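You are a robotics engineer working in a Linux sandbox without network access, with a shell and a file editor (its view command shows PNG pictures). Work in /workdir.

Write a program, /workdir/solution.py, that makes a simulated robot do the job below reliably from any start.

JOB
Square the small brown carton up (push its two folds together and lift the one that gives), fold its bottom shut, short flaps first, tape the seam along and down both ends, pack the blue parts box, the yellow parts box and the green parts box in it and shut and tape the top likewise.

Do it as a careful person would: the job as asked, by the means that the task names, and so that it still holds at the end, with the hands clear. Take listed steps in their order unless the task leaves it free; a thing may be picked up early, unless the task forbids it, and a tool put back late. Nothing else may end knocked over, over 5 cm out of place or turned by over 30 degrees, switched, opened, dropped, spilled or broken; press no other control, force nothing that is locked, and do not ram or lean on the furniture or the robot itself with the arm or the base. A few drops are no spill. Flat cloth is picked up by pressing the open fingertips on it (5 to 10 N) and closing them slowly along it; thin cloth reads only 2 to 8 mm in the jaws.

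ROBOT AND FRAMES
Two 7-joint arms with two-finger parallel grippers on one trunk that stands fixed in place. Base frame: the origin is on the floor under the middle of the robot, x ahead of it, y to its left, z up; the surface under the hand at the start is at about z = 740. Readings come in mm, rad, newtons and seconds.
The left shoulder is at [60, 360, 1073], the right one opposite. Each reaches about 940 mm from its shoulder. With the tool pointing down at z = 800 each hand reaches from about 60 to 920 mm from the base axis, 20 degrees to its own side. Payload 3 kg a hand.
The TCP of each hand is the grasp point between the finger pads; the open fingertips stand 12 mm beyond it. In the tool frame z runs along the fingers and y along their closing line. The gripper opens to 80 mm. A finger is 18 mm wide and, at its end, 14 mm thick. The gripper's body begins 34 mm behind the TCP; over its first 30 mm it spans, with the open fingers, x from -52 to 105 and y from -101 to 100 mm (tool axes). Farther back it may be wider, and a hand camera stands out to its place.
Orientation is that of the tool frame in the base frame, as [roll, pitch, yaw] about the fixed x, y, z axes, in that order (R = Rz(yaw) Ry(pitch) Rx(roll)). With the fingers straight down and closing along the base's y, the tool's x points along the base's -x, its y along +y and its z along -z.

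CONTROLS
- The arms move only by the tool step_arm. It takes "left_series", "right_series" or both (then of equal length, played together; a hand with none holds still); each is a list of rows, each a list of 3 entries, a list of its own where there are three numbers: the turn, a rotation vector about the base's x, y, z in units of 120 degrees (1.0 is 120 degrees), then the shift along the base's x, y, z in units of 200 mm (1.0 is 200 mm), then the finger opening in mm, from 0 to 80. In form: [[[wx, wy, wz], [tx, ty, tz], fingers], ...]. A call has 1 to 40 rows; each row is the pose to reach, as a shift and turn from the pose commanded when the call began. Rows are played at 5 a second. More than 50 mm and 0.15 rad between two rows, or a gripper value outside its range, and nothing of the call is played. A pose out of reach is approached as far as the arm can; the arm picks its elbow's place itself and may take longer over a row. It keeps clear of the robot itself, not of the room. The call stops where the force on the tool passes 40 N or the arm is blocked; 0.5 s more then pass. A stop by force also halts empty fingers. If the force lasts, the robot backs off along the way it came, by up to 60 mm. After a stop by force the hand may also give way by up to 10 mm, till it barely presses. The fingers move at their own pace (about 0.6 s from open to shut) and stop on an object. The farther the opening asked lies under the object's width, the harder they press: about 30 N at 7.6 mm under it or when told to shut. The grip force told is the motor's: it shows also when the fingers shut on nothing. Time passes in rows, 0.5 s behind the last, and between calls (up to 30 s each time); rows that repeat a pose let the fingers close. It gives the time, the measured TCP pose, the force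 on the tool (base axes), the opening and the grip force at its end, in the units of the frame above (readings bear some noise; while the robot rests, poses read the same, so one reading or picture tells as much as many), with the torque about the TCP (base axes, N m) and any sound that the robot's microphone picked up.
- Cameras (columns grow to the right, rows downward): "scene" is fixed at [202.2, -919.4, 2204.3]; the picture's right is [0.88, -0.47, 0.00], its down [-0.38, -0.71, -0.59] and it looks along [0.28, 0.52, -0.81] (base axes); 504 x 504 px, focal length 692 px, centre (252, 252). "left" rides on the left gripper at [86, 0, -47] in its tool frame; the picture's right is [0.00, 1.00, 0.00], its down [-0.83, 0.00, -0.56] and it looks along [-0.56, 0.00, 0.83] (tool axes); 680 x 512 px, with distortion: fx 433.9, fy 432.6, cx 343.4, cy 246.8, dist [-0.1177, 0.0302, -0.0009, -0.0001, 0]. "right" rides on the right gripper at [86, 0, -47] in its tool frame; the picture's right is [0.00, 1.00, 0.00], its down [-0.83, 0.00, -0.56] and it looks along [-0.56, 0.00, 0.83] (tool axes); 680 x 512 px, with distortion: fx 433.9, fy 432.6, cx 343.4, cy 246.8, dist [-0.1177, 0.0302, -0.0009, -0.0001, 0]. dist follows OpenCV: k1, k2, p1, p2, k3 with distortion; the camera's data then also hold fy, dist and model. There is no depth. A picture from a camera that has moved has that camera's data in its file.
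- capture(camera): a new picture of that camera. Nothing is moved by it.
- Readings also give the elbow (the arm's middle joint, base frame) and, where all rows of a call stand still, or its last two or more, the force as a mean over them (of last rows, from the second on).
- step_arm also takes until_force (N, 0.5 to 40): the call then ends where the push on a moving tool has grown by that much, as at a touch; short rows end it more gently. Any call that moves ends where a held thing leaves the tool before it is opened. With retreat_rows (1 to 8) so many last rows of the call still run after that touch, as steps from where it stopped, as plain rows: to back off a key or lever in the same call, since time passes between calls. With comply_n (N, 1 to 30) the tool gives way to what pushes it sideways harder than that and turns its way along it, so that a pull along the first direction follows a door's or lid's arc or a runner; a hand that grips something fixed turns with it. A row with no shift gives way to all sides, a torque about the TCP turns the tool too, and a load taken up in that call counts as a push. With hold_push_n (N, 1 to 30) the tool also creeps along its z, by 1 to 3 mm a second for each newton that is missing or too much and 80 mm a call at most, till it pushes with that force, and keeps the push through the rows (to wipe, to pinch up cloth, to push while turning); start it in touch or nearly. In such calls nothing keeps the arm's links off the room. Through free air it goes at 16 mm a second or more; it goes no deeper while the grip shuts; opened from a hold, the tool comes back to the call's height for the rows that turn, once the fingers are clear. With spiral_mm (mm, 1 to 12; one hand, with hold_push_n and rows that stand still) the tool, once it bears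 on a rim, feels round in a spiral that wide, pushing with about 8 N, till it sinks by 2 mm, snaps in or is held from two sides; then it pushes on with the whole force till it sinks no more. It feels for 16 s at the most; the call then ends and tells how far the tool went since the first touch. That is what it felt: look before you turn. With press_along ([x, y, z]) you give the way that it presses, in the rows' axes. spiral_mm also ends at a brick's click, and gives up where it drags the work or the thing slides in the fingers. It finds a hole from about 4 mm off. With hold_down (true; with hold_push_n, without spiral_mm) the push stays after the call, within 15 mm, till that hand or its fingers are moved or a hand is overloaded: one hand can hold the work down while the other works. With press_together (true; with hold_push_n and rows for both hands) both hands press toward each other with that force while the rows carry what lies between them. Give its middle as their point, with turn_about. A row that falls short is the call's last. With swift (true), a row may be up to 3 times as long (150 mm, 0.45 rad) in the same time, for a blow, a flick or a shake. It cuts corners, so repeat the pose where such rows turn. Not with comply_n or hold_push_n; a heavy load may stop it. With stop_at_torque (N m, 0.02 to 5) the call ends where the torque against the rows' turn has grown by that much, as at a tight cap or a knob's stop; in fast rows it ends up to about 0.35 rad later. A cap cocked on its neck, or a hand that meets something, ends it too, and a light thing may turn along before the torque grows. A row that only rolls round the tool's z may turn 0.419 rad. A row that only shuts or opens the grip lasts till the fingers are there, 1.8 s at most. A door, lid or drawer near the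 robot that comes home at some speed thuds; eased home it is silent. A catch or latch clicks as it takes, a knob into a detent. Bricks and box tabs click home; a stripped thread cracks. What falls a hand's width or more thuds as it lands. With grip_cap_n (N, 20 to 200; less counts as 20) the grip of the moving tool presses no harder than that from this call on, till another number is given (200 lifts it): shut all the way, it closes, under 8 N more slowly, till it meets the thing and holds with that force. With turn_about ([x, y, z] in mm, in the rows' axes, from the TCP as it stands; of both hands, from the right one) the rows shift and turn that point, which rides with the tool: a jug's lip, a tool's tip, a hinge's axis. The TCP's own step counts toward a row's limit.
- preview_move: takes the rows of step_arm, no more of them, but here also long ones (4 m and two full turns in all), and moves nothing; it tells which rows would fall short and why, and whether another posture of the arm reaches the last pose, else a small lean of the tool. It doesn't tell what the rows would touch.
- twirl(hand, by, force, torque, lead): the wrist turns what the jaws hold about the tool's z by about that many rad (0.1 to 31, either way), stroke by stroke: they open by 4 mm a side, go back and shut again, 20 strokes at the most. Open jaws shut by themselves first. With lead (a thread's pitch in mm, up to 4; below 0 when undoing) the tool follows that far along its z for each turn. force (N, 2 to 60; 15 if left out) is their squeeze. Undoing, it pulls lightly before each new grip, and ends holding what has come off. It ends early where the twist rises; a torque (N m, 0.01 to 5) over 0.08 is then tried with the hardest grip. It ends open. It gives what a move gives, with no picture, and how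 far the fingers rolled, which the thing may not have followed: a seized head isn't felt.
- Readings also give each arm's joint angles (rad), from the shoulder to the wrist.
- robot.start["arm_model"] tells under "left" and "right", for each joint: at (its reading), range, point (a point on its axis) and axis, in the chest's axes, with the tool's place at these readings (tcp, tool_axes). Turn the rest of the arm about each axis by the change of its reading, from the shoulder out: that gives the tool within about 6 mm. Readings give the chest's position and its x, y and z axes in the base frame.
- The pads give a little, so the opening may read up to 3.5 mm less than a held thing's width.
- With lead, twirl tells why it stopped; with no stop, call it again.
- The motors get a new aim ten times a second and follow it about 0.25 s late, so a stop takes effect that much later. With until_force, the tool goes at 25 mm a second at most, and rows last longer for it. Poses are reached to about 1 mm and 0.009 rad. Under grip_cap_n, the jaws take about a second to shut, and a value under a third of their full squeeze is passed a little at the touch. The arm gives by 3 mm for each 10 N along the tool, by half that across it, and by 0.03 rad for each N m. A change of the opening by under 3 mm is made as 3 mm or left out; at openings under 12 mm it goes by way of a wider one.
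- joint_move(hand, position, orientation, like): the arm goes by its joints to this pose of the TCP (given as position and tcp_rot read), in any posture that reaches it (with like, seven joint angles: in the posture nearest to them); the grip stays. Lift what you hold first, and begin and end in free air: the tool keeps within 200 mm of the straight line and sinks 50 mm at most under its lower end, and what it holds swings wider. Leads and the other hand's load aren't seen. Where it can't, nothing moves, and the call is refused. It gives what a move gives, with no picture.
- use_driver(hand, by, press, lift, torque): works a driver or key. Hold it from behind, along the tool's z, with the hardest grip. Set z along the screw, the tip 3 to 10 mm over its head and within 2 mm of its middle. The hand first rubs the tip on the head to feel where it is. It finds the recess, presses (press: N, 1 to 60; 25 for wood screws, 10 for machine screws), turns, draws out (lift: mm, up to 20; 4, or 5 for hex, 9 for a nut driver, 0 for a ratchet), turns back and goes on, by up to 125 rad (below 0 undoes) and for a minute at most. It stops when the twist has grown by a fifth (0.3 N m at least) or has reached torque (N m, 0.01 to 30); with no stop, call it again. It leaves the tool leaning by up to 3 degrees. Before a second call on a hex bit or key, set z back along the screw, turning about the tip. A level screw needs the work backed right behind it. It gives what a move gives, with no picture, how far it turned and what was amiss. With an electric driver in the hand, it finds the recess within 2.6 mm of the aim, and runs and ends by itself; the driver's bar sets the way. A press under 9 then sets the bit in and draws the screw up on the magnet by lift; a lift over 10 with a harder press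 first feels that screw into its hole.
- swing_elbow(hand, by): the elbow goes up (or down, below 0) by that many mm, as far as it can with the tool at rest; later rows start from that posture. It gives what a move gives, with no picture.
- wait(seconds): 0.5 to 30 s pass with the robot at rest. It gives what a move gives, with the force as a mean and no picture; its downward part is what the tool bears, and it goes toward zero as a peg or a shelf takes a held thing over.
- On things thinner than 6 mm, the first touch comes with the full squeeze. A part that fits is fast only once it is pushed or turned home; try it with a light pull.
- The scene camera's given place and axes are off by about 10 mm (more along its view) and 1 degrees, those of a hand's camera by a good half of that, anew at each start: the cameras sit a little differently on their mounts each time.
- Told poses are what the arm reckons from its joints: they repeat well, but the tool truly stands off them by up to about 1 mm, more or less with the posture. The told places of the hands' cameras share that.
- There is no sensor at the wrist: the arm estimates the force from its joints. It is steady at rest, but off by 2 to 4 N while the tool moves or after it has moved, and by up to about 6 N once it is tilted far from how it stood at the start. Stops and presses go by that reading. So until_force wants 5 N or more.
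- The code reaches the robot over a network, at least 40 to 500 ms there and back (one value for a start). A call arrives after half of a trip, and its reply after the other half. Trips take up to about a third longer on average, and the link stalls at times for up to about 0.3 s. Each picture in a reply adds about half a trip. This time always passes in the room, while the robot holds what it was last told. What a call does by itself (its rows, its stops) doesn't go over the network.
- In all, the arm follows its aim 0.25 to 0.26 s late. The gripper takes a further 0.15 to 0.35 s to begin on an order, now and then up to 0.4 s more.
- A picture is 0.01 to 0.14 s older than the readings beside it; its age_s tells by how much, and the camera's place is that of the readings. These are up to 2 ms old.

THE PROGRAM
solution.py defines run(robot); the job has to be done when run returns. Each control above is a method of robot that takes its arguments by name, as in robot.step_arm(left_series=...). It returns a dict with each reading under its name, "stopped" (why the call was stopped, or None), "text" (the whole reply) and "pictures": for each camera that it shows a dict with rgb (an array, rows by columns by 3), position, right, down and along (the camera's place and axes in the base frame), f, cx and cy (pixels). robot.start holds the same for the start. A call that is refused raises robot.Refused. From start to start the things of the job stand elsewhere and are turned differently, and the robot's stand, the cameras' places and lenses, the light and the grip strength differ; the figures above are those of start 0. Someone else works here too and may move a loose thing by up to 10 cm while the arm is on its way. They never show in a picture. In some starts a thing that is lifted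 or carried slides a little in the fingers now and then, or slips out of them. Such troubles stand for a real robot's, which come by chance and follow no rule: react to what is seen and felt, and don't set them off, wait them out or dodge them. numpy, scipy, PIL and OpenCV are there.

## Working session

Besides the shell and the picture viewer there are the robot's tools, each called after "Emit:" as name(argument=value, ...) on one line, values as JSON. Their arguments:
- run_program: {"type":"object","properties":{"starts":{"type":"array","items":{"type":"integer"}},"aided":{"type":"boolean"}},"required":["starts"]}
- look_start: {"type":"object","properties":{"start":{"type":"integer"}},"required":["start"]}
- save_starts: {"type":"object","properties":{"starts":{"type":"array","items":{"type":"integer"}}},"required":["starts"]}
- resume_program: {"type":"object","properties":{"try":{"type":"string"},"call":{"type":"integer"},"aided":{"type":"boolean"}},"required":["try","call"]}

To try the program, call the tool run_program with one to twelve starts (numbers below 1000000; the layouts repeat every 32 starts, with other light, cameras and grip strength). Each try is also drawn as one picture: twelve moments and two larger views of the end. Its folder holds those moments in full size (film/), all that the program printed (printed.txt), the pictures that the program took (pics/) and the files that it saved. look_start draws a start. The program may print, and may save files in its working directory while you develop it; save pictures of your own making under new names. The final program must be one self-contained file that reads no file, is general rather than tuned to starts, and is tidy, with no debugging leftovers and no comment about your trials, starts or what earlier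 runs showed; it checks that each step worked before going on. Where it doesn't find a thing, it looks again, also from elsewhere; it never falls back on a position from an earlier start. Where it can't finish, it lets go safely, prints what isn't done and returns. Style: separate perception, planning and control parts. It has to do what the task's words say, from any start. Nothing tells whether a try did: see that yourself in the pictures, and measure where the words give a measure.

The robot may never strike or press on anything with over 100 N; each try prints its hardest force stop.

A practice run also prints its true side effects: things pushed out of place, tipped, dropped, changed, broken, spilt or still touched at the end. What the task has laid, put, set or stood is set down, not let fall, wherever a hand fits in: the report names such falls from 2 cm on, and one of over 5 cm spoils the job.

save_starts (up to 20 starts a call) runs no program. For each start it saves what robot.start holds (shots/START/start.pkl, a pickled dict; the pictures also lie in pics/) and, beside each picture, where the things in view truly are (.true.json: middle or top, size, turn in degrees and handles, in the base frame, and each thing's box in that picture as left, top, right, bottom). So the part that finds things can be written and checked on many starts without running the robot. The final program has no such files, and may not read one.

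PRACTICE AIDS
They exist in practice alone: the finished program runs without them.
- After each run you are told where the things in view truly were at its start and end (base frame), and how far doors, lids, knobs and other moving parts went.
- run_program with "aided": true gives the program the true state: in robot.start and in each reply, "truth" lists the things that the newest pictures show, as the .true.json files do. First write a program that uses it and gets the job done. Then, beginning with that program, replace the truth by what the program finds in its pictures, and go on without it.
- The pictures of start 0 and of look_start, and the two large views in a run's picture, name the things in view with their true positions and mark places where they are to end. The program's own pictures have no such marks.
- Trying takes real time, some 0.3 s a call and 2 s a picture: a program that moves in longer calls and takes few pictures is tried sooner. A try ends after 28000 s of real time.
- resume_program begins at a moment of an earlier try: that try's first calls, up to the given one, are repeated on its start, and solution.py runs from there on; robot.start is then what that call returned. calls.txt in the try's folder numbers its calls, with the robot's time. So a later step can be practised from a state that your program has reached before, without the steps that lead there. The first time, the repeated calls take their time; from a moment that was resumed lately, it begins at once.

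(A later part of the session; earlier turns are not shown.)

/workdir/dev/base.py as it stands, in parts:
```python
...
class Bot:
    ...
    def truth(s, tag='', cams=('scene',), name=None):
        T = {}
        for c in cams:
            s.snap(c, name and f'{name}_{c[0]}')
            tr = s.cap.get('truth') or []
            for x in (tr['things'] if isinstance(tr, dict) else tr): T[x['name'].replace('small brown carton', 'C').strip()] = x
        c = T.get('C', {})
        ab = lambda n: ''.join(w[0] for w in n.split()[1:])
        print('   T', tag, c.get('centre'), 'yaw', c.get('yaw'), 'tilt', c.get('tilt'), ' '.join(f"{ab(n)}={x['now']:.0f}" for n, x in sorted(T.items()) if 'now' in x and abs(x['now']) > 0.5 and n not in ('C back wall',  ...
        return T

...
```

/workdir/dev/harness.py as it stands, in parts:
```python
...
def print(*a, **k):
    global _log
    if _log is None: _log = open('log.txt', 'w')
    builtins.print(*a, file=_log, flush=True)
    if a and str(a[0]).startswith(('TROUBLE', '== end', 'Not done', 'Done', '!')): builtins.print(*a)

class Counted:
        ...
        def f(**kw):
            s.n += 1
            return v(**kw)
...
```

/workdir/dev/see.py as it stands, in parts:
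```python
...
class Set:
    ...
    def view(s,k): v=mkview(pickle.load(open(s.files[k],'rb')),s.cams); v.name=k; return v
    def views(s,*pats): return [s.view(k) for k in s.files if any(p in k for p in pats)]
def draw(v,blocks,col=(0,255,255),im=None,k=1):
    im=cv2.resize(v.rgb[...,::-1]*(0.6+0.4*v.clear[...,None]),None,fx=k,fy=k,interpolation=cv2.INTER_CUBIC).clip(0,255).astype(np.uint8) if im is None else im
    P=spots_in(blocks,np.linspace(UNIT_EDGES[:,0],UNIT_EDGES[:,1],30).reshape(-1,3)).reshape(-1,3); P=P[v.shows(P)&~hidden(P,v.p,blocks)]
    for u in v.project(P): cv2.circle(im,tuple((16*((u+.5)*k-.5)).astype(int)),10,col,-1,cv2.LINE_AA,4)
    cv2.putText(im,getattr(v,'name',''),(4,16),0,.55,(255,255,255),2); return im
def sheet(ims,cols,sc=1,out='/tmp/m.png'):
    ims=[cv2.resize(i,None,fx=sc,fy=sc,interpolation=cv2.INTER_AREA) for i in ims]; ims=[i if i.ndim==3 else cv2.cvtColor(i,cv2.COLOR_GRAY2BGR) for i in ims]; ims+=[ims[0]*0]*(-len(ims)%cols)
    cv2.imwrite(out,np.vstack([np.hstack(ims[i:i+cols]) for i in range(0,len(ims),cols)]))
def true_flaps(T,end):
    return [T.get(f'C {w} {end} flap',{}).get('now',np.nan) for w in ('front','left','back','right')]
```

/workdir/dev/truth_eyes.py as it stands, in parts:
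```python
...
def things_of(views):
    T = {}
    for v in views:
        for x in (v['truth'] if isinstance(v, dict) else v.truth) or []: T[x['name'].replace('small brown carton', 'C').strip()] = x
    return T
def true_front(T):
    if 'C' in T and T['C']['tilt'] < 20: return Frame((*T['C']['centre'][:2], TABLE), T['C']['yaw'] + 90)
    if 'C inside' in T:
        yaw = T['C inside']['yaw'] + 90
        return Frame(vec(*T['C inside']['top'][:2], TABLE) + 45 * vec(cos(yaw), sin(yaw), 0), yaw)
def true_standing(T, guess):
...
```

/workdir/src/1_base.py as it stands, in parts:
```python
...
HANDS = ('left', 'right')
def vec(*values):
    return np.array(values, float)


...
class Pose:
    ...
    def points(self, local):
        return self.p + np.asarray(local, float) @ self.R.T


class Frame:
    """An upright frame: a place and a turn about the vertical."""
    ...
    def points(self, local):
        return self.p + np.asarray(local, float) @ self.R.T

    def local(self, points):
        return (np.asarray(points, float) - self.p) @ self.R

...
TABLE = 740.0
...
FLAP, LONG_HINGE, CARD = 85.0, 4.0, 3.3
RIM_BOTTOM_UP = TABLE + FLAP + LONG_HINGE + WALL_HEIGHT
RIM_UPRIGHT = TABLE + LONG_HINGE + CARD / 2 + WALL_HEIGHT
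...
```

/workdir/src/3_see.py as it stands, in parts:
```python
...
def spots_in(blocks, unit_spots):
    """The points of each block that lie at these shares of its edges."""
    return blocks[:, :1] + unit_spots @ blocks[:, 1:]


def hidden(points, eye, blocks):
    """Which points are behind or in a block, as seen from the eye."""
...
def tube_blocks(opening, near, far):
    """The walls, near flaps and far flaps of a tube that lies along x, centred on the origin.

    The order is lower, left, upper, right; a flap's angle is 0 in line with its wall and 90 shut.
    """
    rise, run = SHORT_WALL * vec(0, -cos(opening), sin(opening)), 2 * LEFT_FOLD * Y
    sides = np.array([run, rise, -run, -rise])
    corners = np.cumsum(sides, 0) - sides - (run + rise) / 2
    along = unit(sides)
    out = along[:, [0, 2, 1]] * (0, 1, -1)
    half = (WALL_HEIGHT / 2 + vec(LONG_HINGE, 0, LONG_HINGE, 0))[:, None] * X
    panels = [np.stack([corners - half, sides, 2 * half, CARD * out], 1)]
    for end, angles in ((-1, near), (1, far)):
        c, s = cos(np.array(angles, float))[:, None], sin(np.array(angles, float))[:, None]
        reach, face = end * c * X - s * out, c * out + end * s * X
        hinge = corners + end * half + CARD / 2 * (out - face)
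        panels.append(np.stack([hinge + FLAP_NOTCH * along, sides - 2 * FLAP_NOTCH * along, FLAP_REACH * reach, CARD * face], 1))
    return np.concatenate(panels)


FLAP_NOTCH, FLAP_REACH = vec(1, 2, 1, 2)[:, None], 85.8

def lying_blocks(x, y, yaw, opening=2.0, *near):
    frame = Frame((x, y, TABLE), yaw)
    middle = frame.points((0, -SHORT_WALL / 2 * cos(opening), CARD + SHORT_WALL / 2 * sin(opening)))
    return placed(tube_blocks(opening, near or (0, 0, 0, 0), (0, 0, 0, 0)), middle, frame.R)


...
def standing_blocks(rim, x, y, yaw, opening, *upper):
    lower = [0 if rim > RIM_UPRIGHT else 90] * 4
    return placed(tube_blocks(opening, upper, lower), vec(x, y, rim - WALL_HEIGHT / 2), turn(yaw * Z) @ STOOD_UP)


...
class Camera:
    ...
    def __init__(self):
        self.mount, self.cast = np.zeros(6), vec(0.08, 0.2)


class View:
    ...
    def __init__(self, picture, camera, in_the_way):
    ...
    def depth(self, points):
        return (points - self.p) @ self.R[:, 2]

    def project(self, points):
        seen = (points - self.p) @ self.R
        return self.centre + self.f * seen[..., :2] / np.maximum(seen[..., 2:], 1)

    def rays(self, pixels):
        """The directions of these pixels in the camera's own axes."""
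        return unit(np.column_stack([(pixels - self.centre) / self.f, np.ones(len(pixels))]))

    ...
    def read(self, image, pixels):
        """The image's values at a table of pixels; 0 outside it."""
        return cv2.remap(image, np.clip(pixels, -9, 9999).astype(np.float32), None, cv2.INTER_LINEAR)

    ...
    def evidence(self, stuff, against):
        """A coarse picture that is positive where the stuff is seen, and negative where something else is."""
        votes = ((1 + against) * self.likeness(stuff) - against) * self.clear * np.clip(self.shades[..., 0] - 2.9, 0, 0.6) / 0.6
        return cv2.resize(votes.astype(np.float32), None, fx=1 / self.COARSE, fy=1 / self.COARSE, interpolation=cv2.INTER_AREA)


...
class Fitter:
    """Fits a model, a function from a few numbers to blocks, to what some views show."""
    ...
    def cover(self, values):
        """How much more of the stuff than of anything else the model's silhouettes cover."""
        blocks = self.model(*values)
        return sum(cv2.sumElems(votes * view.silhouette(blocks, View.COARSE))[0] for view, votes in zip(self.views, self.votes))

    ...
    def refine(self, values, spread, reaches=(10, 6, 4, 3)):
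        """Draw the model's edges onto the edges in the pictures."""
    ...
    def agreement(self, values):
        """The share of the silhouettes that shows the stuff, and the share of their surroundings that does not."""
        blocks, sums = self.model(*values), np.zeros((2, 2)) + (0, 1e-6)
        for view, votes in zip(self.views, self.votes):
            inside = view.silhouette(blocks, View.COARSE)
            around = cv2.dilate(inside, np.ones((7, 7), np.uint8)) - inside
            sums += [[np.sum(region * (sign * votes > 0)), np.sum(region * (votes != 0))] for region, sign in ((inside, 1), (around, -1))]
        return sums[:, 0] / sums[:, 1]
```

View /tmp/m.png

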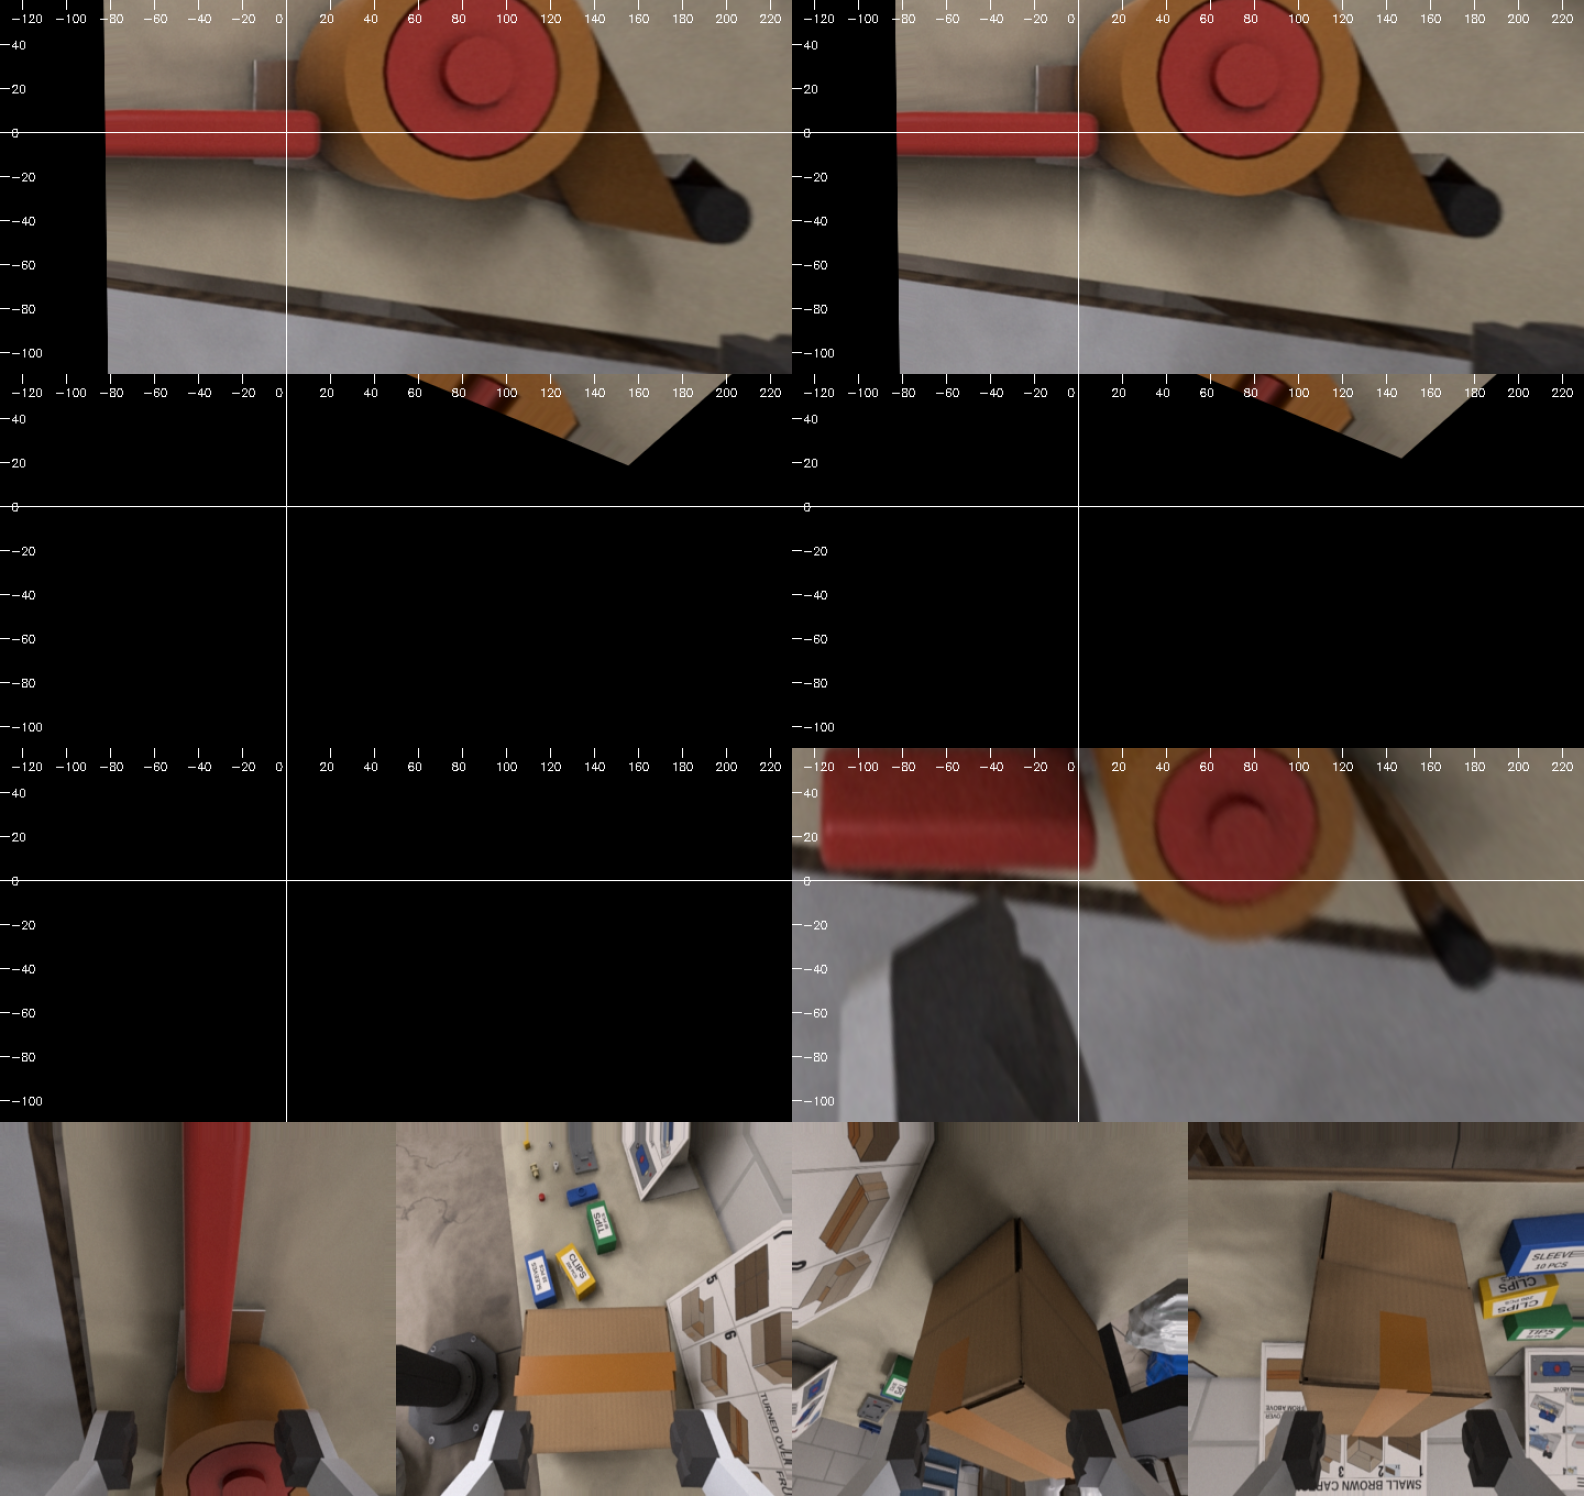

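```bash
cd /workdir; cat > /tmp/t.py <<'E'
exec(open('/workdir/dev/see.py').read())
S=Set('058_start57'); ims=[]
def cut(v,b,x,y,w=140,h=105,k=4):
    a=cv2.resize(v.rgb[...,::-1],None,fx=k,fy=k,interpolation=cv2.INTER_CUBIC); a=(255*(a/255.)**.7).astype(np.uint8); im=a.copy()
    P=spots_in(b,np.linspace(UNIT_EDGES[:,0],UNIT_EDGES[:,1],90).reshape(-1,3)).reshape(-1,3); P=P[(v.depth(P)>20)&~hidden(P,v.p,b)]
    for u in v.project(P): cv2.circle(im,tuple((16*((u+.5)*k-.5)).astype(int)),14,(255,255,0),-1,cv2.LINE_AA,4)
    x=int(np.clip(x-w/2,0,760-w)); y=int(np.clip(y-h/2,0,572-h)); ims.append(im[y*k:(y+h)*k,x*k:(x+w)*k])
vs=S.views('065_open','066_open'); T=things_of(vs); f=true_standing(T,Frame((670,-210,RIM_BOTTOM_UP),80)); b=standing_blocks(RIM_BOTTOM_UP,*f.p[:2],f.yaw,T['C left wall']['now'],*true_flaps(T,'bottom'))
print(true_flaps(T,'bottom'),true_flaps(T,'top'))
cut(vs[0],b,280,270); cut(vs[0],b,560,270); cut(vs[1],b,250,115); cut(vs[1],b,450,115); cut(vs[1],b,200,250); cut(vs[1],b,460,260)
v=S.view('031_flat_r'); f=true_front(things_of([v])); b=lying_blocks(*f.p[:2],f.yaw); cut(v,b,290,300); cut(v,b,680,300)
v=S.view('030_flat_l'); u=v.project(f.points((48,120,5))); cut(v,b,*u); u=v.project(f.points((-125,120,5))); cut(v,b,*u)
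v=S.view('018_survey_r'); f=true_front(things_of([v])); b=lying_blocks(*f.p[:2],f.yaw); cut(v,b,420,180)
v=S.view('104_shut_r'); T=things_of([v]); f=true_standing(T,Frame((670,-210,RIM_BOTTOM_UP),80)); b=standing_blocks(RIM_BOTTOM_UP,*f.p[:2],f.yaw,88,90,90,90,90); cut(v,b,*v.project(f.points((50,-100,0))))
sheet(ims,3,1)
E
python3 /tmp/t.py
```

```text
[-3.9, 41.6, 0.0, -0.0] [1.3, nan, -0.0, nan]
```

View /tmp/m.png

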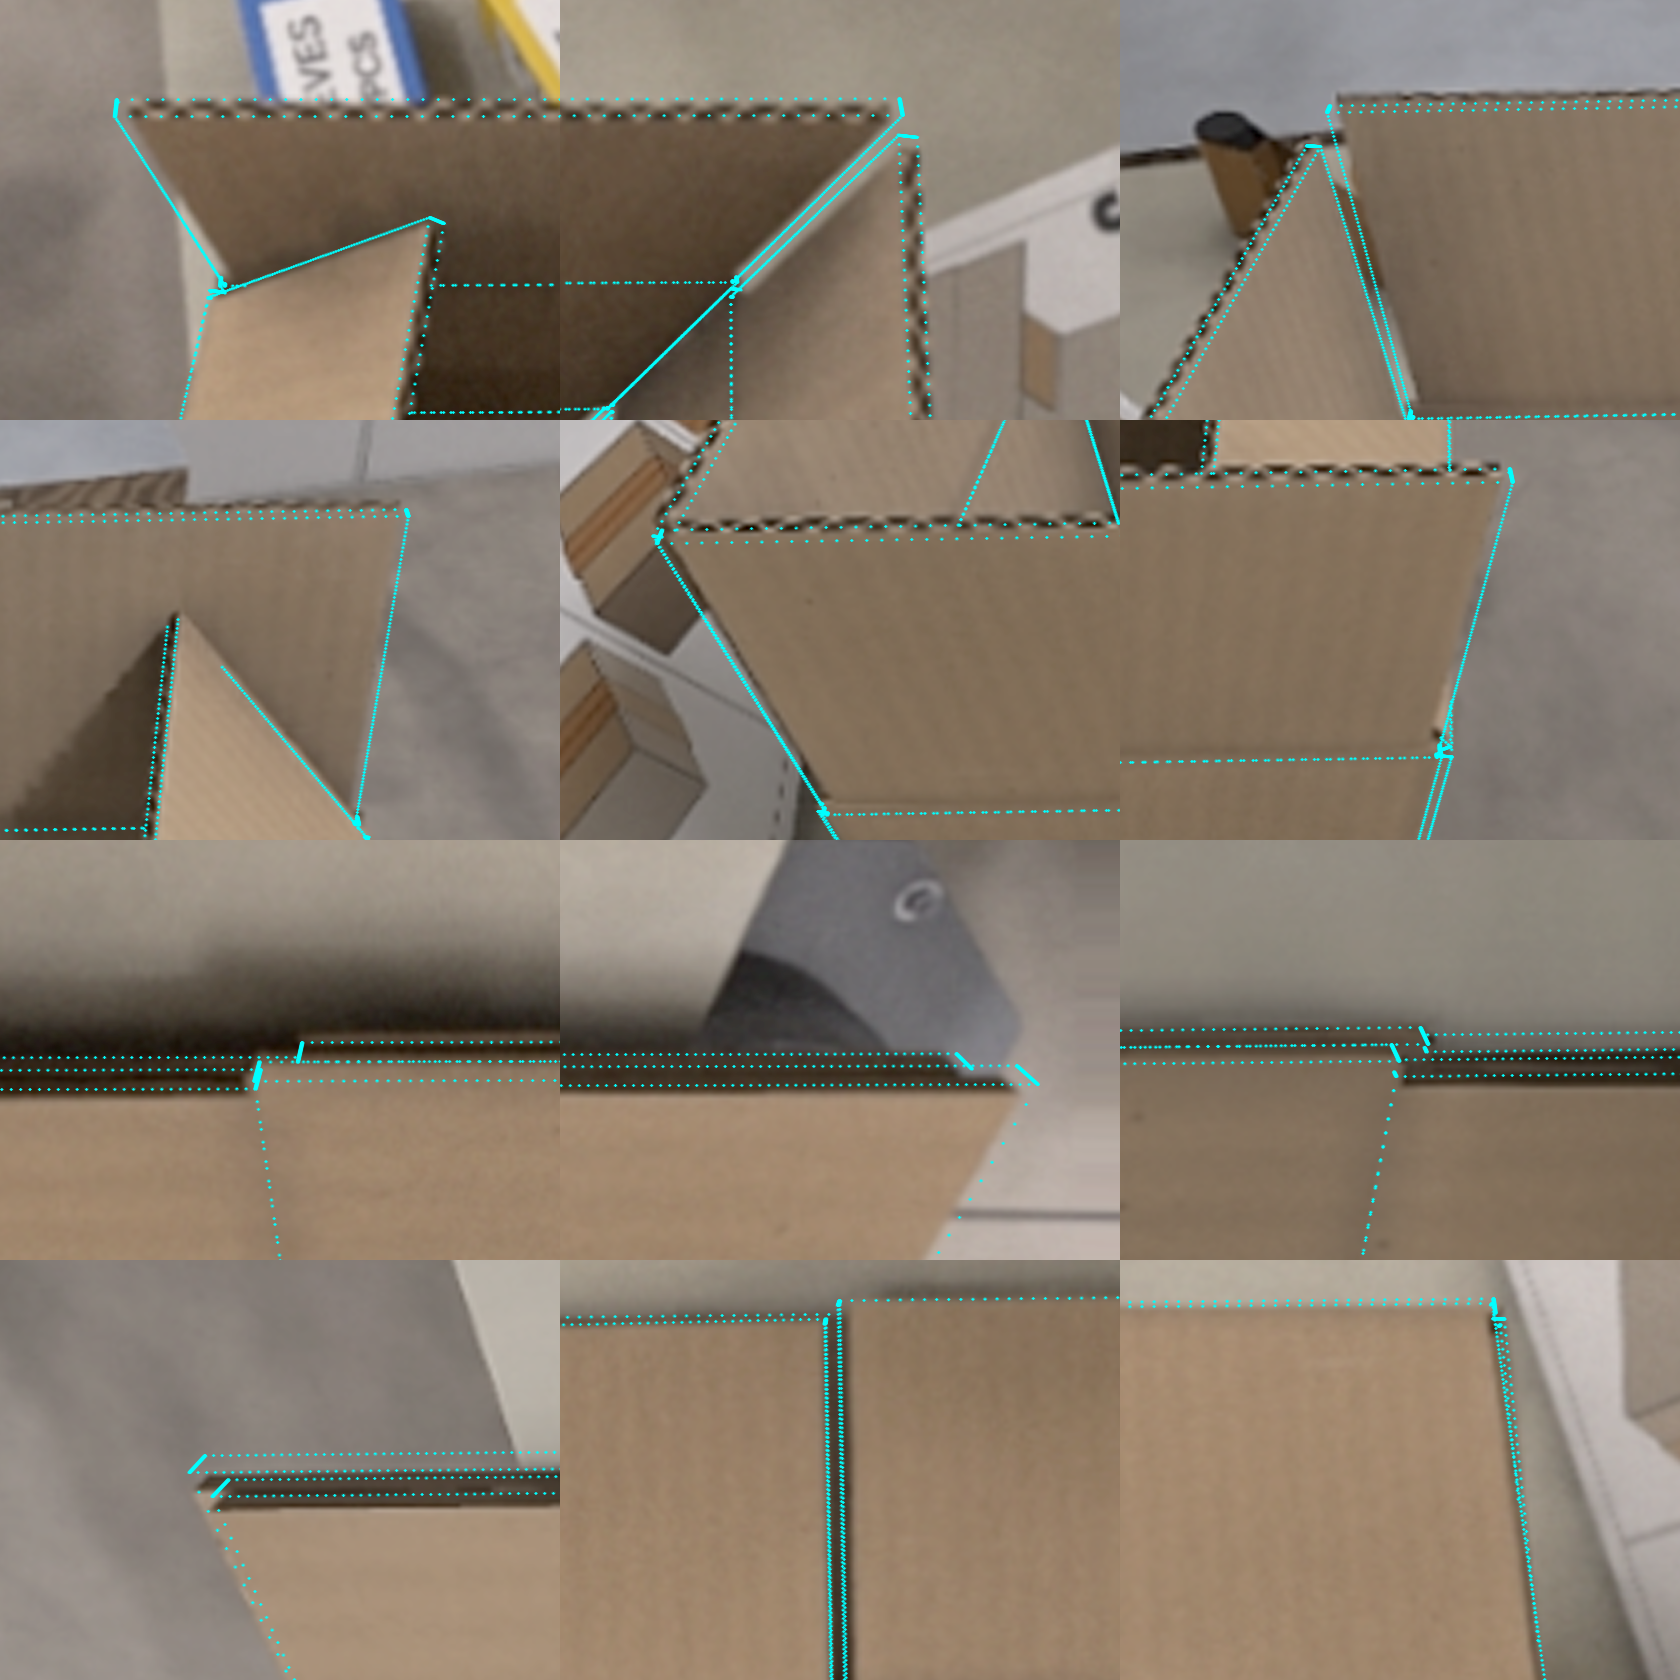

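```bash
cd /workdir; cat > /tmp/t.py <<'E'
exec(open('/workdir/dev/see.py').read())
import __main__ as M
res={}
for runs,tags in ((('058_start57',),('open','shorts','long1','long2','lying_','held')),(('057_start33',),('open','shorts','long1','long2','lying_','packed_l')),(('057_start38',),('open','shorts','long1','long2','lying_','packed_l'))):
    S=Set(*runs); rim=RIM_BOTTOM_UP; n0=[int(k[:3]) for k in S.files if 'upright' in k]
    for v in S.views(*tags):
        if v.tag=='held' and 'C left wall' not in things_of([v]): continue
        rim=RIM_UPRIGHT if n0 and int(v.name[:3])>n0[0] else RIM_BOTTOM_UP
        T=things_of([v]); op=next((T[k]['now'] for k in('C left wall','C right wall') if k in T),np.nan); fl=np.array(true_flaps(T,'bottom' if rim>900 else 'top'))
        if rim<900: fl=fl[[0,3,2,1]]; op=180-op
        if np.isnan(op) or np.isnan(fl).sum()>1: continue
        fl=np.nan_to_num(fl)
        f=true_front(T) if v.tag in('lying','held') else true_standing(T,Frame((670,-210,rim),80))
        if f is None: continue
        c=Carton(f.p,f.yaw,op,fl)
        def model(x,y,z,yaw,nl,ns,reach,card):
            M.FLAP_NOTCH=vec(nl,ns,nl,ns)[:,None]; M.FLAP_REACH=reach; M.CARD=card
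            b=c.blocks(x,y,yaw,op,*fl); b[:,0,2]+=z; return b
        F=Fitter(model,[v],'card',4); s=vec(*f.p[:2],0,f.yaw,3,3,85.8,3.3); o=F.refine(s,[2,2,2,.5,2,2,2,1],(6,4,3,3))
        res.setdefault((runs[0],v.hand,'ly' if f.p[2]==TABLE else 'up' if rim<900 else 'bu'),[]).append(o-s*[1,1,1,1,0,0,0,0])
for k,r in res.items(): print(k,len(r),np.median(r,0),np.std(r,0))
E
python3 /tmp/t.py
```

```text
('058_start57', 'left', 'ly') 3 [-1.1 -0.4  3.9  0.1  3.3  3.7 84.8  2.1] [0.8 0.6 1.3 0.2 0.3 0.1 0.8 0.5]
('058_start57', 'right', 'ly') 1 [ 0.7 -2.3  1.1 -0.7  4.4  2.9 84.2  2.6] [0. 0. 0. 0. 0. 0. 0. 0.]
('058_start57', 'right', 'bu') 6 [-0.6 -0.8  4.3 -0.1  4.1  3.6 85.9  1.3] [0.4 0.7 3.9 0.1 1.2 0.5 0.3 1.4]
('058_start57', 'left', 'bu') 6 [ 0.5  0.8  4.1 -0.   3.8  3.3 85.1  2. ] [0.2 2.1 2.7 0.2 0.6 0.4 0.7 1.1]
('057_start33', 'left', 'ly') 2 [ 0.6  0.5  1.5  0.3  3.4  4.  85.3  3.1] [1.  0.5 1.1 0.3 0.9 0.9 0.5 0.4]
('057_start33', 'right', 'ly') 1 [ 0.9  0.6  0.3 -0.4  4.4  3.  84.9  2.6] [0. 0. 0. 0. 0. 0. 0. 0.]
('057_start33', 'right', 'bu') 5 [-0.7  0.7  0.9 -0.2  3.8  3.3 86.   2.8] [0.5 0.3 0.8 0.2 0.3 0.2 0.2 0.3]
('057_start33', 'left', 'bu') 1 [ 0.5 -0.3  0.2 -0.2  3.1  3.2 85.7  3. ] [0. 0. 0. 0. 0. 0. 0. 0.]
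('057_start33', 'left', 'up') 4 [-0.   0.8  2.4  0.1  3.7  3.1 84.8  2.5] [0.1 0.5 1.2 0.  0.  0.1 0.6 0.3]
('057_start33', 'right', 'up') 5 [-0.8  0.6  1.1 -0.   3.7  3.  85.9  2.9] [0.1 0.6 1.6 0.2 0.6 0.5 0.4 0.7]
('057_start38', 'left', 'ly') 2 [-2.4  1.3  3.7 -0.2  3.2  3.3 86.8  2.5] [0.1 0.4 0.7 0.3 0.2 0.  0.1 0.2]
('057_start38', 'right', 'ly') 1 [ 1.7 -1.1  2.3 -1.   4.4  2.9 83.8  2.7] [0. 0. 0. 0. 0. 0. 0. 0.]
('057_start38', 'right', 'bu') 5 [ 0.5 -0.8  7.9  0.1  4.6  4.  85.8  0.2] [0.3 0.3 3.9 0.2 0.9 0.5 0.4 1.5]
('057_start38', 'left', 'bu') 1 [ 1.2  1.2  1.7  0.4  2.3  0.6 85.3  2.9] [0. 0. 0. 0. 0. 0. 0. 0.]
('057_start38', 'left', 'up') 4 [ 1.8  2.6  2.  -0.   3.6  3.1 85.3  2.6] [0.4 0.4 0.9 0.1 0.3 0.1 1.1 0.2]
('057_start38', 'right', 'up') 5 [ 0.9 -0.2  5.1  0.2  3.5  3.8 85.4  0.6] [0.1 0.6 3.2 0.2 0.7 0.5 0.4 1.4]
```

```bash
cd /workdir; sed -i 's/FLAP_NOTCH, FLAP_REACH = vec(1, 2, 1, 2)\[:, None\], 85.8/FLAP_NOTCH, FLAP_REACH = 3.3, 85.5/' src/3_see.py; cat > /tmp/t.py <<'E'
exec(open('/workdir/dev/see.py').read())
for r in ('046_start10','057_start33','057_start38','058_start41','058_start45','058_start57'):
    S=Set(r); out=[]
    for h in HANDS:
        views=S.views('survey_'+h[0]); sift, matcher = cv2.SIFT_create(900, contrastThreshold=0.02), cv2.BFMatcher()
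        F=[sift.detectAndCompute(cv2.cvtColor(v.rgb, cv2.COLOR_RGB2GRAY), v.clear) for v in views]; Zs=[]
        for i,j in itertools.combinations(range(6),2):
            m=[b for b,s in matcher.knnMatch(F[i][1],F[j][1],k=2) if b.distance<.7*s.distance]
            if not m: continue
            a=views[i].rays(np.array([F[i][0][b.queryIdx].pt for b in m]))@views[i].R.T; c=views[j].rays(np.array([F[j][0][b.trainIdx].pt for b in m]))@views[j].R.T
            n=np.cross(a,c); d=views[j].p-views[i].p; nn=np.linalg.norm(n,axis=1); ok=(abs(n@d)/nn<.7)&(nn>.25)
            t=np.sum(np.cross(d,c)*n,1)/nn**2; P=views[i].p+t[:,None]*a; Zs+=list(P[ok&(P[:,0]<870),2])
        Zs=np.array(Zs); out+=[h]+[f'{z}: {np.median(Zs[abs(Zs-z)<5])-z:.1f}±{np.std(Zs[abs(Zs-z)<5]):.1f} ({(abs(Zs-z)<5).sum()})' for z in(740,752.5,780) if (abs(Zs-z)<5).sum()>2]
    print(r,*out)
E
python3 /tmp/t.py
```

```text
046_start10 left 740: 2.7±1.5 (7) 752.5: 0.0±2.7 (23) 780: 0.4±0.7 (490) right 752.5: 0.6±0.7 (389) 780: 0.2±0.3 (3)
057_start33 left 740: 0.2±2.6 (8) 752.5: -0.5±3.1 (14) 780: 0.5±0.7 (404) right 740: -2.6±1.3 (3) 752.5: 0.2±0.7 (567)
057_start38 left 740: 4.3±0.9 (6) 752.5: 0.2±2.4 (27) 780: 1.6±0.7 (444) right 740: -1.5±3.5 (3) 752.5: 0.5±0.8 (506)
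058_start41 left 740: 0.9±2.0 (20) 752.5: -2.3±1.8 (31) 780: 0.4±1.1 (224) right 752.5: 0.2±0.7 (683) 780: -0.8±1.0 (32)
058_start45 left 740: 1.5±2.6 (14) 752.5: -2.1±2.4 (45) 780: -0.1±1.2 (127) right 752.5: -0.5±0.6 (1104)
058_start57 left 740: 1.2±2.0 (11) 752.5: -2.1±2.8 (10) 780: -0.1±0.7 (371) right 740: 0.4±0.9 (3) 752.5: -0.1±0.6 (695) 780: -1.2±0.5 (7)
```

```bash
cd /workdir; python3 - <<'E'
s=open('src/3_see.py').read()
s=s.replace("""FLAP_REACH * reach, CARD * face], 1))
    return np.concatenate(panels)""","""FLAP_REACH * reach, CARD * face], 1))
    return np.concatenate(panels + [[(corners[0] - half[1], run, 2 * half[1], rise)]])""")
s=s.replace('''"""The walls, near flaps and far flaps of a tube that lies along x, centred on the origin.''','''"""The walls, near flaps, far flaps and hollow of a tube that lies along x, centred on the origin.''')
s=s.replace("""    def __init__(self, model, views, stuff, shrink):
        self.model, self.views, self.shrink = model, views, shrink
""","""    def __init__(self, model, views, stuff, shrink, solid=None):
        self.whole, self.views, self.shrink = model, views, shrink
        self.model = lambda *values: model(*values)[:solid]
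""")
s=s.replace("""        blocks = self.model(*values)
        return sum(cv2""","""        blocks = self.whole(*values)
        return sum(cv2""").replace("blocks, sums = self.model(*values), np.zeros((2, 2))","blocks, sums = self.whole(*values), np.zeros((2, 2))")
s=s.replace("Fitter(guess.blocks, views, 'card', 4)","Fitter(guess.blocks, views, 'card', 4, solid=-1)")
open('src/3_see.py','w').write(s)
s=open('dev/see.py').read()
s=s.replace("def draw(v,blocks,col=(0,255,255),im=None,k=1):\n","def draw(v,blocks,col=(0,255,255),im=None,k=1):\n    blocks=blocks[:12] if len(blocks)==13 else blocks\n")
open('dev/see.py','w').write(s)
s=open('dev/test_carton.py').read()
s=s.replace("        print(runs[:3],ks[0]","        e=f.local(c.p)[:2]; ST.setdefault(tag,[]).append([*e,c.yaw-f.yaw,c.opening-op,np.nanmax(abs(c.flaps-fl)),*fit_carton.info[1:],t])\n        if os.environ.get('ALL') or abs(e).max()>2.5 or abs(c.yaw-f.yaw)>1.5 or np.nanmax(abs(c.flaps-fl))>10: print(runs[:9],ks[0]").replace("ims=[]\ndef","ims=[]; ST={}\ndef").replace("        if tag not in sys.argv[2].split(','): continue","        if tag not in sys.argv[2].split(',') or tag=='held' and 'pack' in str(sys.argv[0]): continue")
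s=s.replace("            if f is None: print(ks,'no truth'); continue\n            op=next((T[k]['now'] for k in('C left wall','C right wall') if k in T),np.nan); fl=np.array(true_flaps(T,'bottom'))","            op=next((T[k]['now'] for k in('C left wall','C right wall') if k in T),np.nan); fl=np.array(true_flaps(T,'bottom'))\n            if f is None or tag=='held' and (rim<900 or not op>60): continue")
s+='''for k,r in ST.items(): r=np.array(r); print(k,len(r),'mean',np.nanmean(r[:,:5],0),'sd',np.nanstd(r[:,:4],0),'min',r[:,5:8].min(0).round(2).tolist(),'t',r[:,8].max().round(1))\n'''
open('dev/test_carton.py','w').write(s)
E
T=flat,flatclose,held,lying,open,shorts,shorts2,long1,long2,shut,top,taped,upright,pack,packed; (python3 dev/test_carton.py 058_start57,046+049+055,057_start33,057_start38,058_start41 $T > /tmp/a 2>/dev/null &  OFF=50 python3 dev/test_carton.py 058_start57,057_start33,057_start38 $T > /tmp/b 2>/dev/null; wait); cat /tmp/a; echo; grep -v mean /tmp/b
```

```text
058_start57 023_flatclose_r 1 NONE (70, np.float64(0.0), np.float64(0.0), np.float64(0.27))
058_start57 083_shorts2_l 2 NONE (70, np.float64(0.77), np.float64(2620.0), np.float64(0.88))
058_start57 099_long2_l 2 NONE (70, np.float64(0.7), np.float64(1772.0), np.float64(0.68))
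058_start 147_taped_l 2 d [ 4.9 -4.2] 0.8 op 0.4 [-3.  0. -1.  0.] 6 0.98 1668.0 0.93 0.3s
046+049+0 069_lying_l 2 d [2.1 0.5] 0.3 op 0.4 [ 3. 15. -2. -0.] 6 0.99 2368.0 0.77 0.3s
046+049+0 072_lying_l 1 d [-5.2 -2. ] 1.7 op 3.8 [ 3.  9. -1. -1.] 6 0.93 436.0 0.74 0.2s
046+049+055 049:109_long1_r 1 NONE (70, np.float64(0.7), np.float64(820.0), np.float64(0.6))
046+049+055 049:163_upright_l 2 NONE (70, np.float64(0.77), np.float64(1852.0), np.float64(0.28))
046+049+0 055:269_open_r 1 d [-1.7  7.1] 0.3 op -4.7 [ 3.  4. -1. -3.] 6 0.86 928.0 0.74 0.3s
046+049+0 055:275_open_r 1 d [-0.8  5.7] 0.3 op -0.3 [ 2.  4. -0. -5.] 6 0.96 900.0 0.72 0.3s
057_start 054_held_l 1 d [-3.4  0.8] -0.1 op -0.2 [-0. -0.  0. -3.] 6 0.95 832.0 0.75 0.2s
057_start 063_lying_l 1 d [-10.1  -0.9] 0.1 op 1.7 [ 2. 12. -2.  2.] 6 0.84 424.0 0.68 0.2s
057_start 075_open_r 1 d [-2.9  0.3] -1.5 op 1.6 [ 5. -2. -1.  0.] 6 0.96 792.0 0.78 0.3s
057_start 102_long2_l 2 d [ 0.1 -0. ] -0.3 op 0.3 [ -0. -70.   0.   0.] 6 0.89 1744.0 0.82 0.6s
057_start 137_taped_l 2 d [ 5.  -3.5] 2.4 op -0.3 [-0.  0.  0. -0.] 6 0.94 1664.0 0.84 0.3s
057_start 257_open_r 1 d [5.  8.6] 0.6 op -0.6 [ 2.  5.  3. -5.] 35 0.94 784.0 0.73 0.7s
057_start 279_long1_r 1 d [-0.1  1.1] -0.1 op -0.2 [  4. -12.  -0.   2.] 6 0.99 684.0 0.86 0.3s
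057_start 284_long2_l 2 d [-0.   0.9] 0.0 op 0.0 [  0. -11.   0.   7.] 6 0.93 1796.0 0.91 0.6s
057_start 052_lying_l 2 d [3.2 0.4] -0.9 op 0.3 [ 3.  2. -0. -1.] 6 0.98 2060.0 0.74 0.3s
057_start 055_lying_l 1 d [-3.1 -2.7] 0.4 op 3.5 [ 3.  0. -2.  3.] 6 0.89 480.0 0.7 0.2s
057_start 089_long1_r 1 d [-0.3 -1.2] -0.2 op 0.1 [  1. -16.   0. -72.] 6 0.91 592.0 0.67 0.3s
057_start 129_taped_l 2 d [ 2.4 -2.3] 1.8 op 1.1 [-1.  0. -0.  0.] 6 0.98 1548.0 0.87 0.2s
057_start 209_pack_l 2 d [-1.1 -1.5] 0.1 op -0.6 [ 1. -0. 11.  0.] 6 0.88 2200.0 0.67 0.3s
057_start 290_long2_l 2 d [ 1.6 -1.5] 0.4 op 0.1 [ -0. -68.   1.  -2.] 6 0.9 1772.0 0.88 0.6s
058_start41 059_flatclose_r 1 NONE (70, np.float64(0.0), np.float64(0.0), np.float64(0.2))
flat 18 mean [ 0.3 -0.2  0.  -0.   0.1] sd [1.1 0.5 0.2 0.1] min [0.88, 932.0, 0.55] t 0.3
flatclose 2 mean [-0.4 -1.  -0.4  0.   0.1] sd [0.6 0.5 0.1 0. ] min [0.9, 896.0, 0.66] t 0.3
held 4 mean [-0.8  0.8  0.2  0.1  3.3] sd [1.9 1.  0.2 0.2] min [0.95, 832.0, 0.75] t 0.2
lying 10 mean [-1.  -0.7  0.1  1.4  5.7] sd [4.  1.2 0.7 1.4] min [0.84, 424.0, 0.68] t 0.3
open 14 mean [-0.1  1.5  0.1 -0.5  4.1] sd [1.8 3.  0.5 1.3] min [0.86, 720.0, 0.72] t 0.7
shorts 7 mean [ 0.5 -0.2 -0.1  0.1  3. ] sd [1.2 0.8 0.3 0.4] min [0.95, 712.0, 0.86] t 0.5
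long1 6 mean [-0.3 -0.2 -0.   0.1 18.6] sd [0.4 1.  0.1 0.3] min [0.89, 584.0, 0.67] t 1.5
shut 7 mean [-0.1 -0.5 -0.   0.3  1.3] sd [0.5 0.8 0.2 0.2] min [0.94, 500.0, 0.93] t 0.3
top 1 mean [-0.1  2.3 -0.3 -1.8  5. ] sd [0. 0. 0. 0.] min [0.97, 552.0, 0.58] t 0.2
taped 4 mean [ 2.9 -2.6  1.6  0.4  1.4] sd [2.3 1.4 0.6 0.5] min [0.94, 1548.0, 0.84] t 0.3
long2 6 mean [ 0.4 -0.5  0.3  0.1 26.5] sd [0.7 1.  0.3 0.2] min [0.89, 1744.0, 0.82] t 0.6
pack 9 mean [-0.  -0.6  0.1 -0.3  3.5] sd [0.8 0.9 0.5 0.5] min [0.82, 1696.0, 0.66] t 0.3
packed 9 mean [-0.1  0.8  0.2 -1.1  1. ] sd [0.4 1.2 0.3 0.8] min [0.92, 1920.0, 0.82] t 0.3
upright 2 mean [ 0.3 -0.4  0.4 -0.3  0.5] sd [0.1 0.8 0.2 0.2] min [0.96, 1764.0, 0.88] t 0.3

058_start57 023_flatclose_r 1 NONE (70, np.float64(0.0), np.float64(0.0), np.float64(0.08))
058_start 042_held_l 1 d [-0.1 -5.2] 0.3 op 1.7 [-0. -0. -1.  4.] 6 0.98 884.0 0.77 0.2s
058_start 048_lying_l 2 d [ 2.6 11.6] -0.7 op -4.8 [ 2. 10. -4. -3.] 6 0.85 2180.0 0.53 0.3s
058_start 051_lying_l 1 d [-8.4 -3.9] 1.3 op 4.6 [ 3. 10. -2.  1.] 35 0.83 520.0 0.62 0.5s
058_start57 083_shorts2_l 2 NONE (70, np.float64(0.77), np.float64(2584.0), np.float64(0.88))
058_start57 099_long2_l 2 NONE (70, np.float64(0.68), np.float64(1740.0), np.float64(0.68))
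058_start 140_top_r 1 d [-0.2  2.8] -0.3 op -2.2 [-2.  0. -5. -0.] 35 0.97 556.0 0.61 0.4s
058_start 147_taped_l 2 d [ 4.9 -4.2] 0.8 op 0.4 [ 2. -0.  2.  0.] 35 0.98 1676.0 0.93 0.8s
057_start 054_held_l 1 d [-3.3 -3.4] -0.1 op 1.3 [-0. -0.  1.  1.] 35 0.96 812.0 0.72 0.5s
057_start 063_lying_l 1 d [-5.4  6.4] 0.9 op 0.0 [ 2.  0. -2.  4.] 35 0.9 412.0 0.73 0.5s
057_start33 097_long1_r 1 NONE (70, np.float64(0.65), np.float64(688.0), np.float64(0.71))
057_start 102_long2_l 2 d [ 0.1 -0. ] -0.3 op 0.3 [ -0. -70.   0.   0.] 35 0.89 1744.0 0.83 1.3s
057_start 137_taped_l 2 d [ 2.7 -1.7] 0.4 op -0.5 [-1. -0. -1. -0.] 35 0.89 1620.0 0.89 0.6s
057_start 202_pack_l 2 d [-0.4  2.5] 0.4 op -1.9 [-2.  1.  0. -0.] 35 0.93 2340.0 0.81 0.7s
057_start 279_long1_r 1 d [-0.  1.] -0.1 op -0.1 [ -2. -11.  -0.   4.] 35 0.99 660.0 0.86 0.8s
057_start 052_lying_l 2 d [3.4 0.5] -1.1 op 0.3 [ 3.  2. -3. -1.] 6 1.0 2056.0 0.76 0.3s
057_start 055_lying_l 1 d [19.2  3.6] -7.2 op 1.1 [ 3. -3. -3.  4.] 6 0.89 424.0 0.61 0.2s
057_start 089_long1_r 1 d [-0.3 -1.3] -0.2 op 0.2 [  1. -13.   0. -72.] 6 0.91 588.0 0.66 0.3s
057_start 129_taped_l 2 d [ 2.6 -2.5] 1.5 op 1.0 [-0. -0.  1. -0.] 6 0.98 1548.0 0.87 0.2s
057_start 170_pack_l 2 d [ 1.3 -1.4] 3.0 op -1.0 [-4. -0.  7.  0.] 35 0.8 1916.0 0.62 0.7s
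057_start 184_packed_l 2 d [ 5.4 -8.3] -3.6 op 0.8 [-3. -4.  2.  6.] 6 0.84 1968.0 0.59 0.3s
057_start 248_pack_l 2 d [ 0.8 -0.9] 0.7 op -0.9 [-1. -0. 13. -0.] 6 0.87 2348.0 0.65 0.3s
057_start 263_open_r 1 d [ 4.2 -9.5] 0.1 op 0.1 [-3. -8.  3.  6.] 35 0.84 752.0 0.77 0.6s
057_start 285_long1_r 1 d [-0.  -0.7] 0.2 op -0.6 [ -1. -10.   0. -13.] 6 0.93 592.0 0.83 0.3s
057_start 290_long2_l 2 d [ 1.6 -1.5] 0.3 op 0.1 [ -0. -67.   1.  -2.] 35 0.9 1784.0 0.89 1.3s
```

```bash
cd /workdir; cat > /tmp/t.py <<'E'
exec(open('/workdir/dev/see.py').read())
ims=[]
def show(S,ks,rim):
    vs=S.views(*ks); T=things_of(vs); f=true_standing(T,Frame((670,-210,rim),80)); op=next((T[k]['now'] for k in('C left wall','C right wall') if k in T),88); fl=np.nan_to_num(true_flaps(T,'bottom' if rim>900 else 'top'))
    if rim<900: fl=fl[[0,3,2,1]]; op=180-op
    print(ks,fl,op,f.p)
    for v in vs:
        im=draw(v,Carton(f.p,f.yaw,op,fl).blocks()); e=v.evidence('card',1); im[e<-.3]=im[e<-.3]*[1,.6,.6]+[0,0,0]; ims.append(im)
S=Set('058_start57'); show(S,('083_','084_'),RIM_BOTTOM_UP); show(S,('099_','100_'),RIM_BOTTOM_UP); show(S,('147_','148_'),RIM_BOTTOM_UP)
S=Set('046','049'); show(S,('163_','164_'),RIM_UPRIGHT)
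S=Set('057_start38'); show(S,('209_','210_'),RIM_UPRIGHT); show(S,('290_','291_'),RIM_UPRIGHT)
sheet(ims,4,.6)
E
python3 /tmp/t.py
```

```text
('083_', '084_') [-1.4 89.2 -1.3 62.2] 87.7 [ 678.5 -213.5  923. ]
('099_', '100_') [44.7 88.8 38.3 88.6] 87.7 [ 681.5 -230.   923. ]
('147_', '148_') [90.2 90.  90.3 90. ] 87.7 [ 688.  -230.5  923. ]
('163_', '164_') [ 1.   0.9 -1.4  0.2] 92.3 [ 588.5 -197.5  839.6]
('209_', '210_') [ 0.6 -0.   0.3  0. ] 92.3 [ 670.5 -210.   839.6]
('290_', '291_') [44.5 87.2 40.8 87.5] 90.7 [ 664.5 -222.5  839.6]
```

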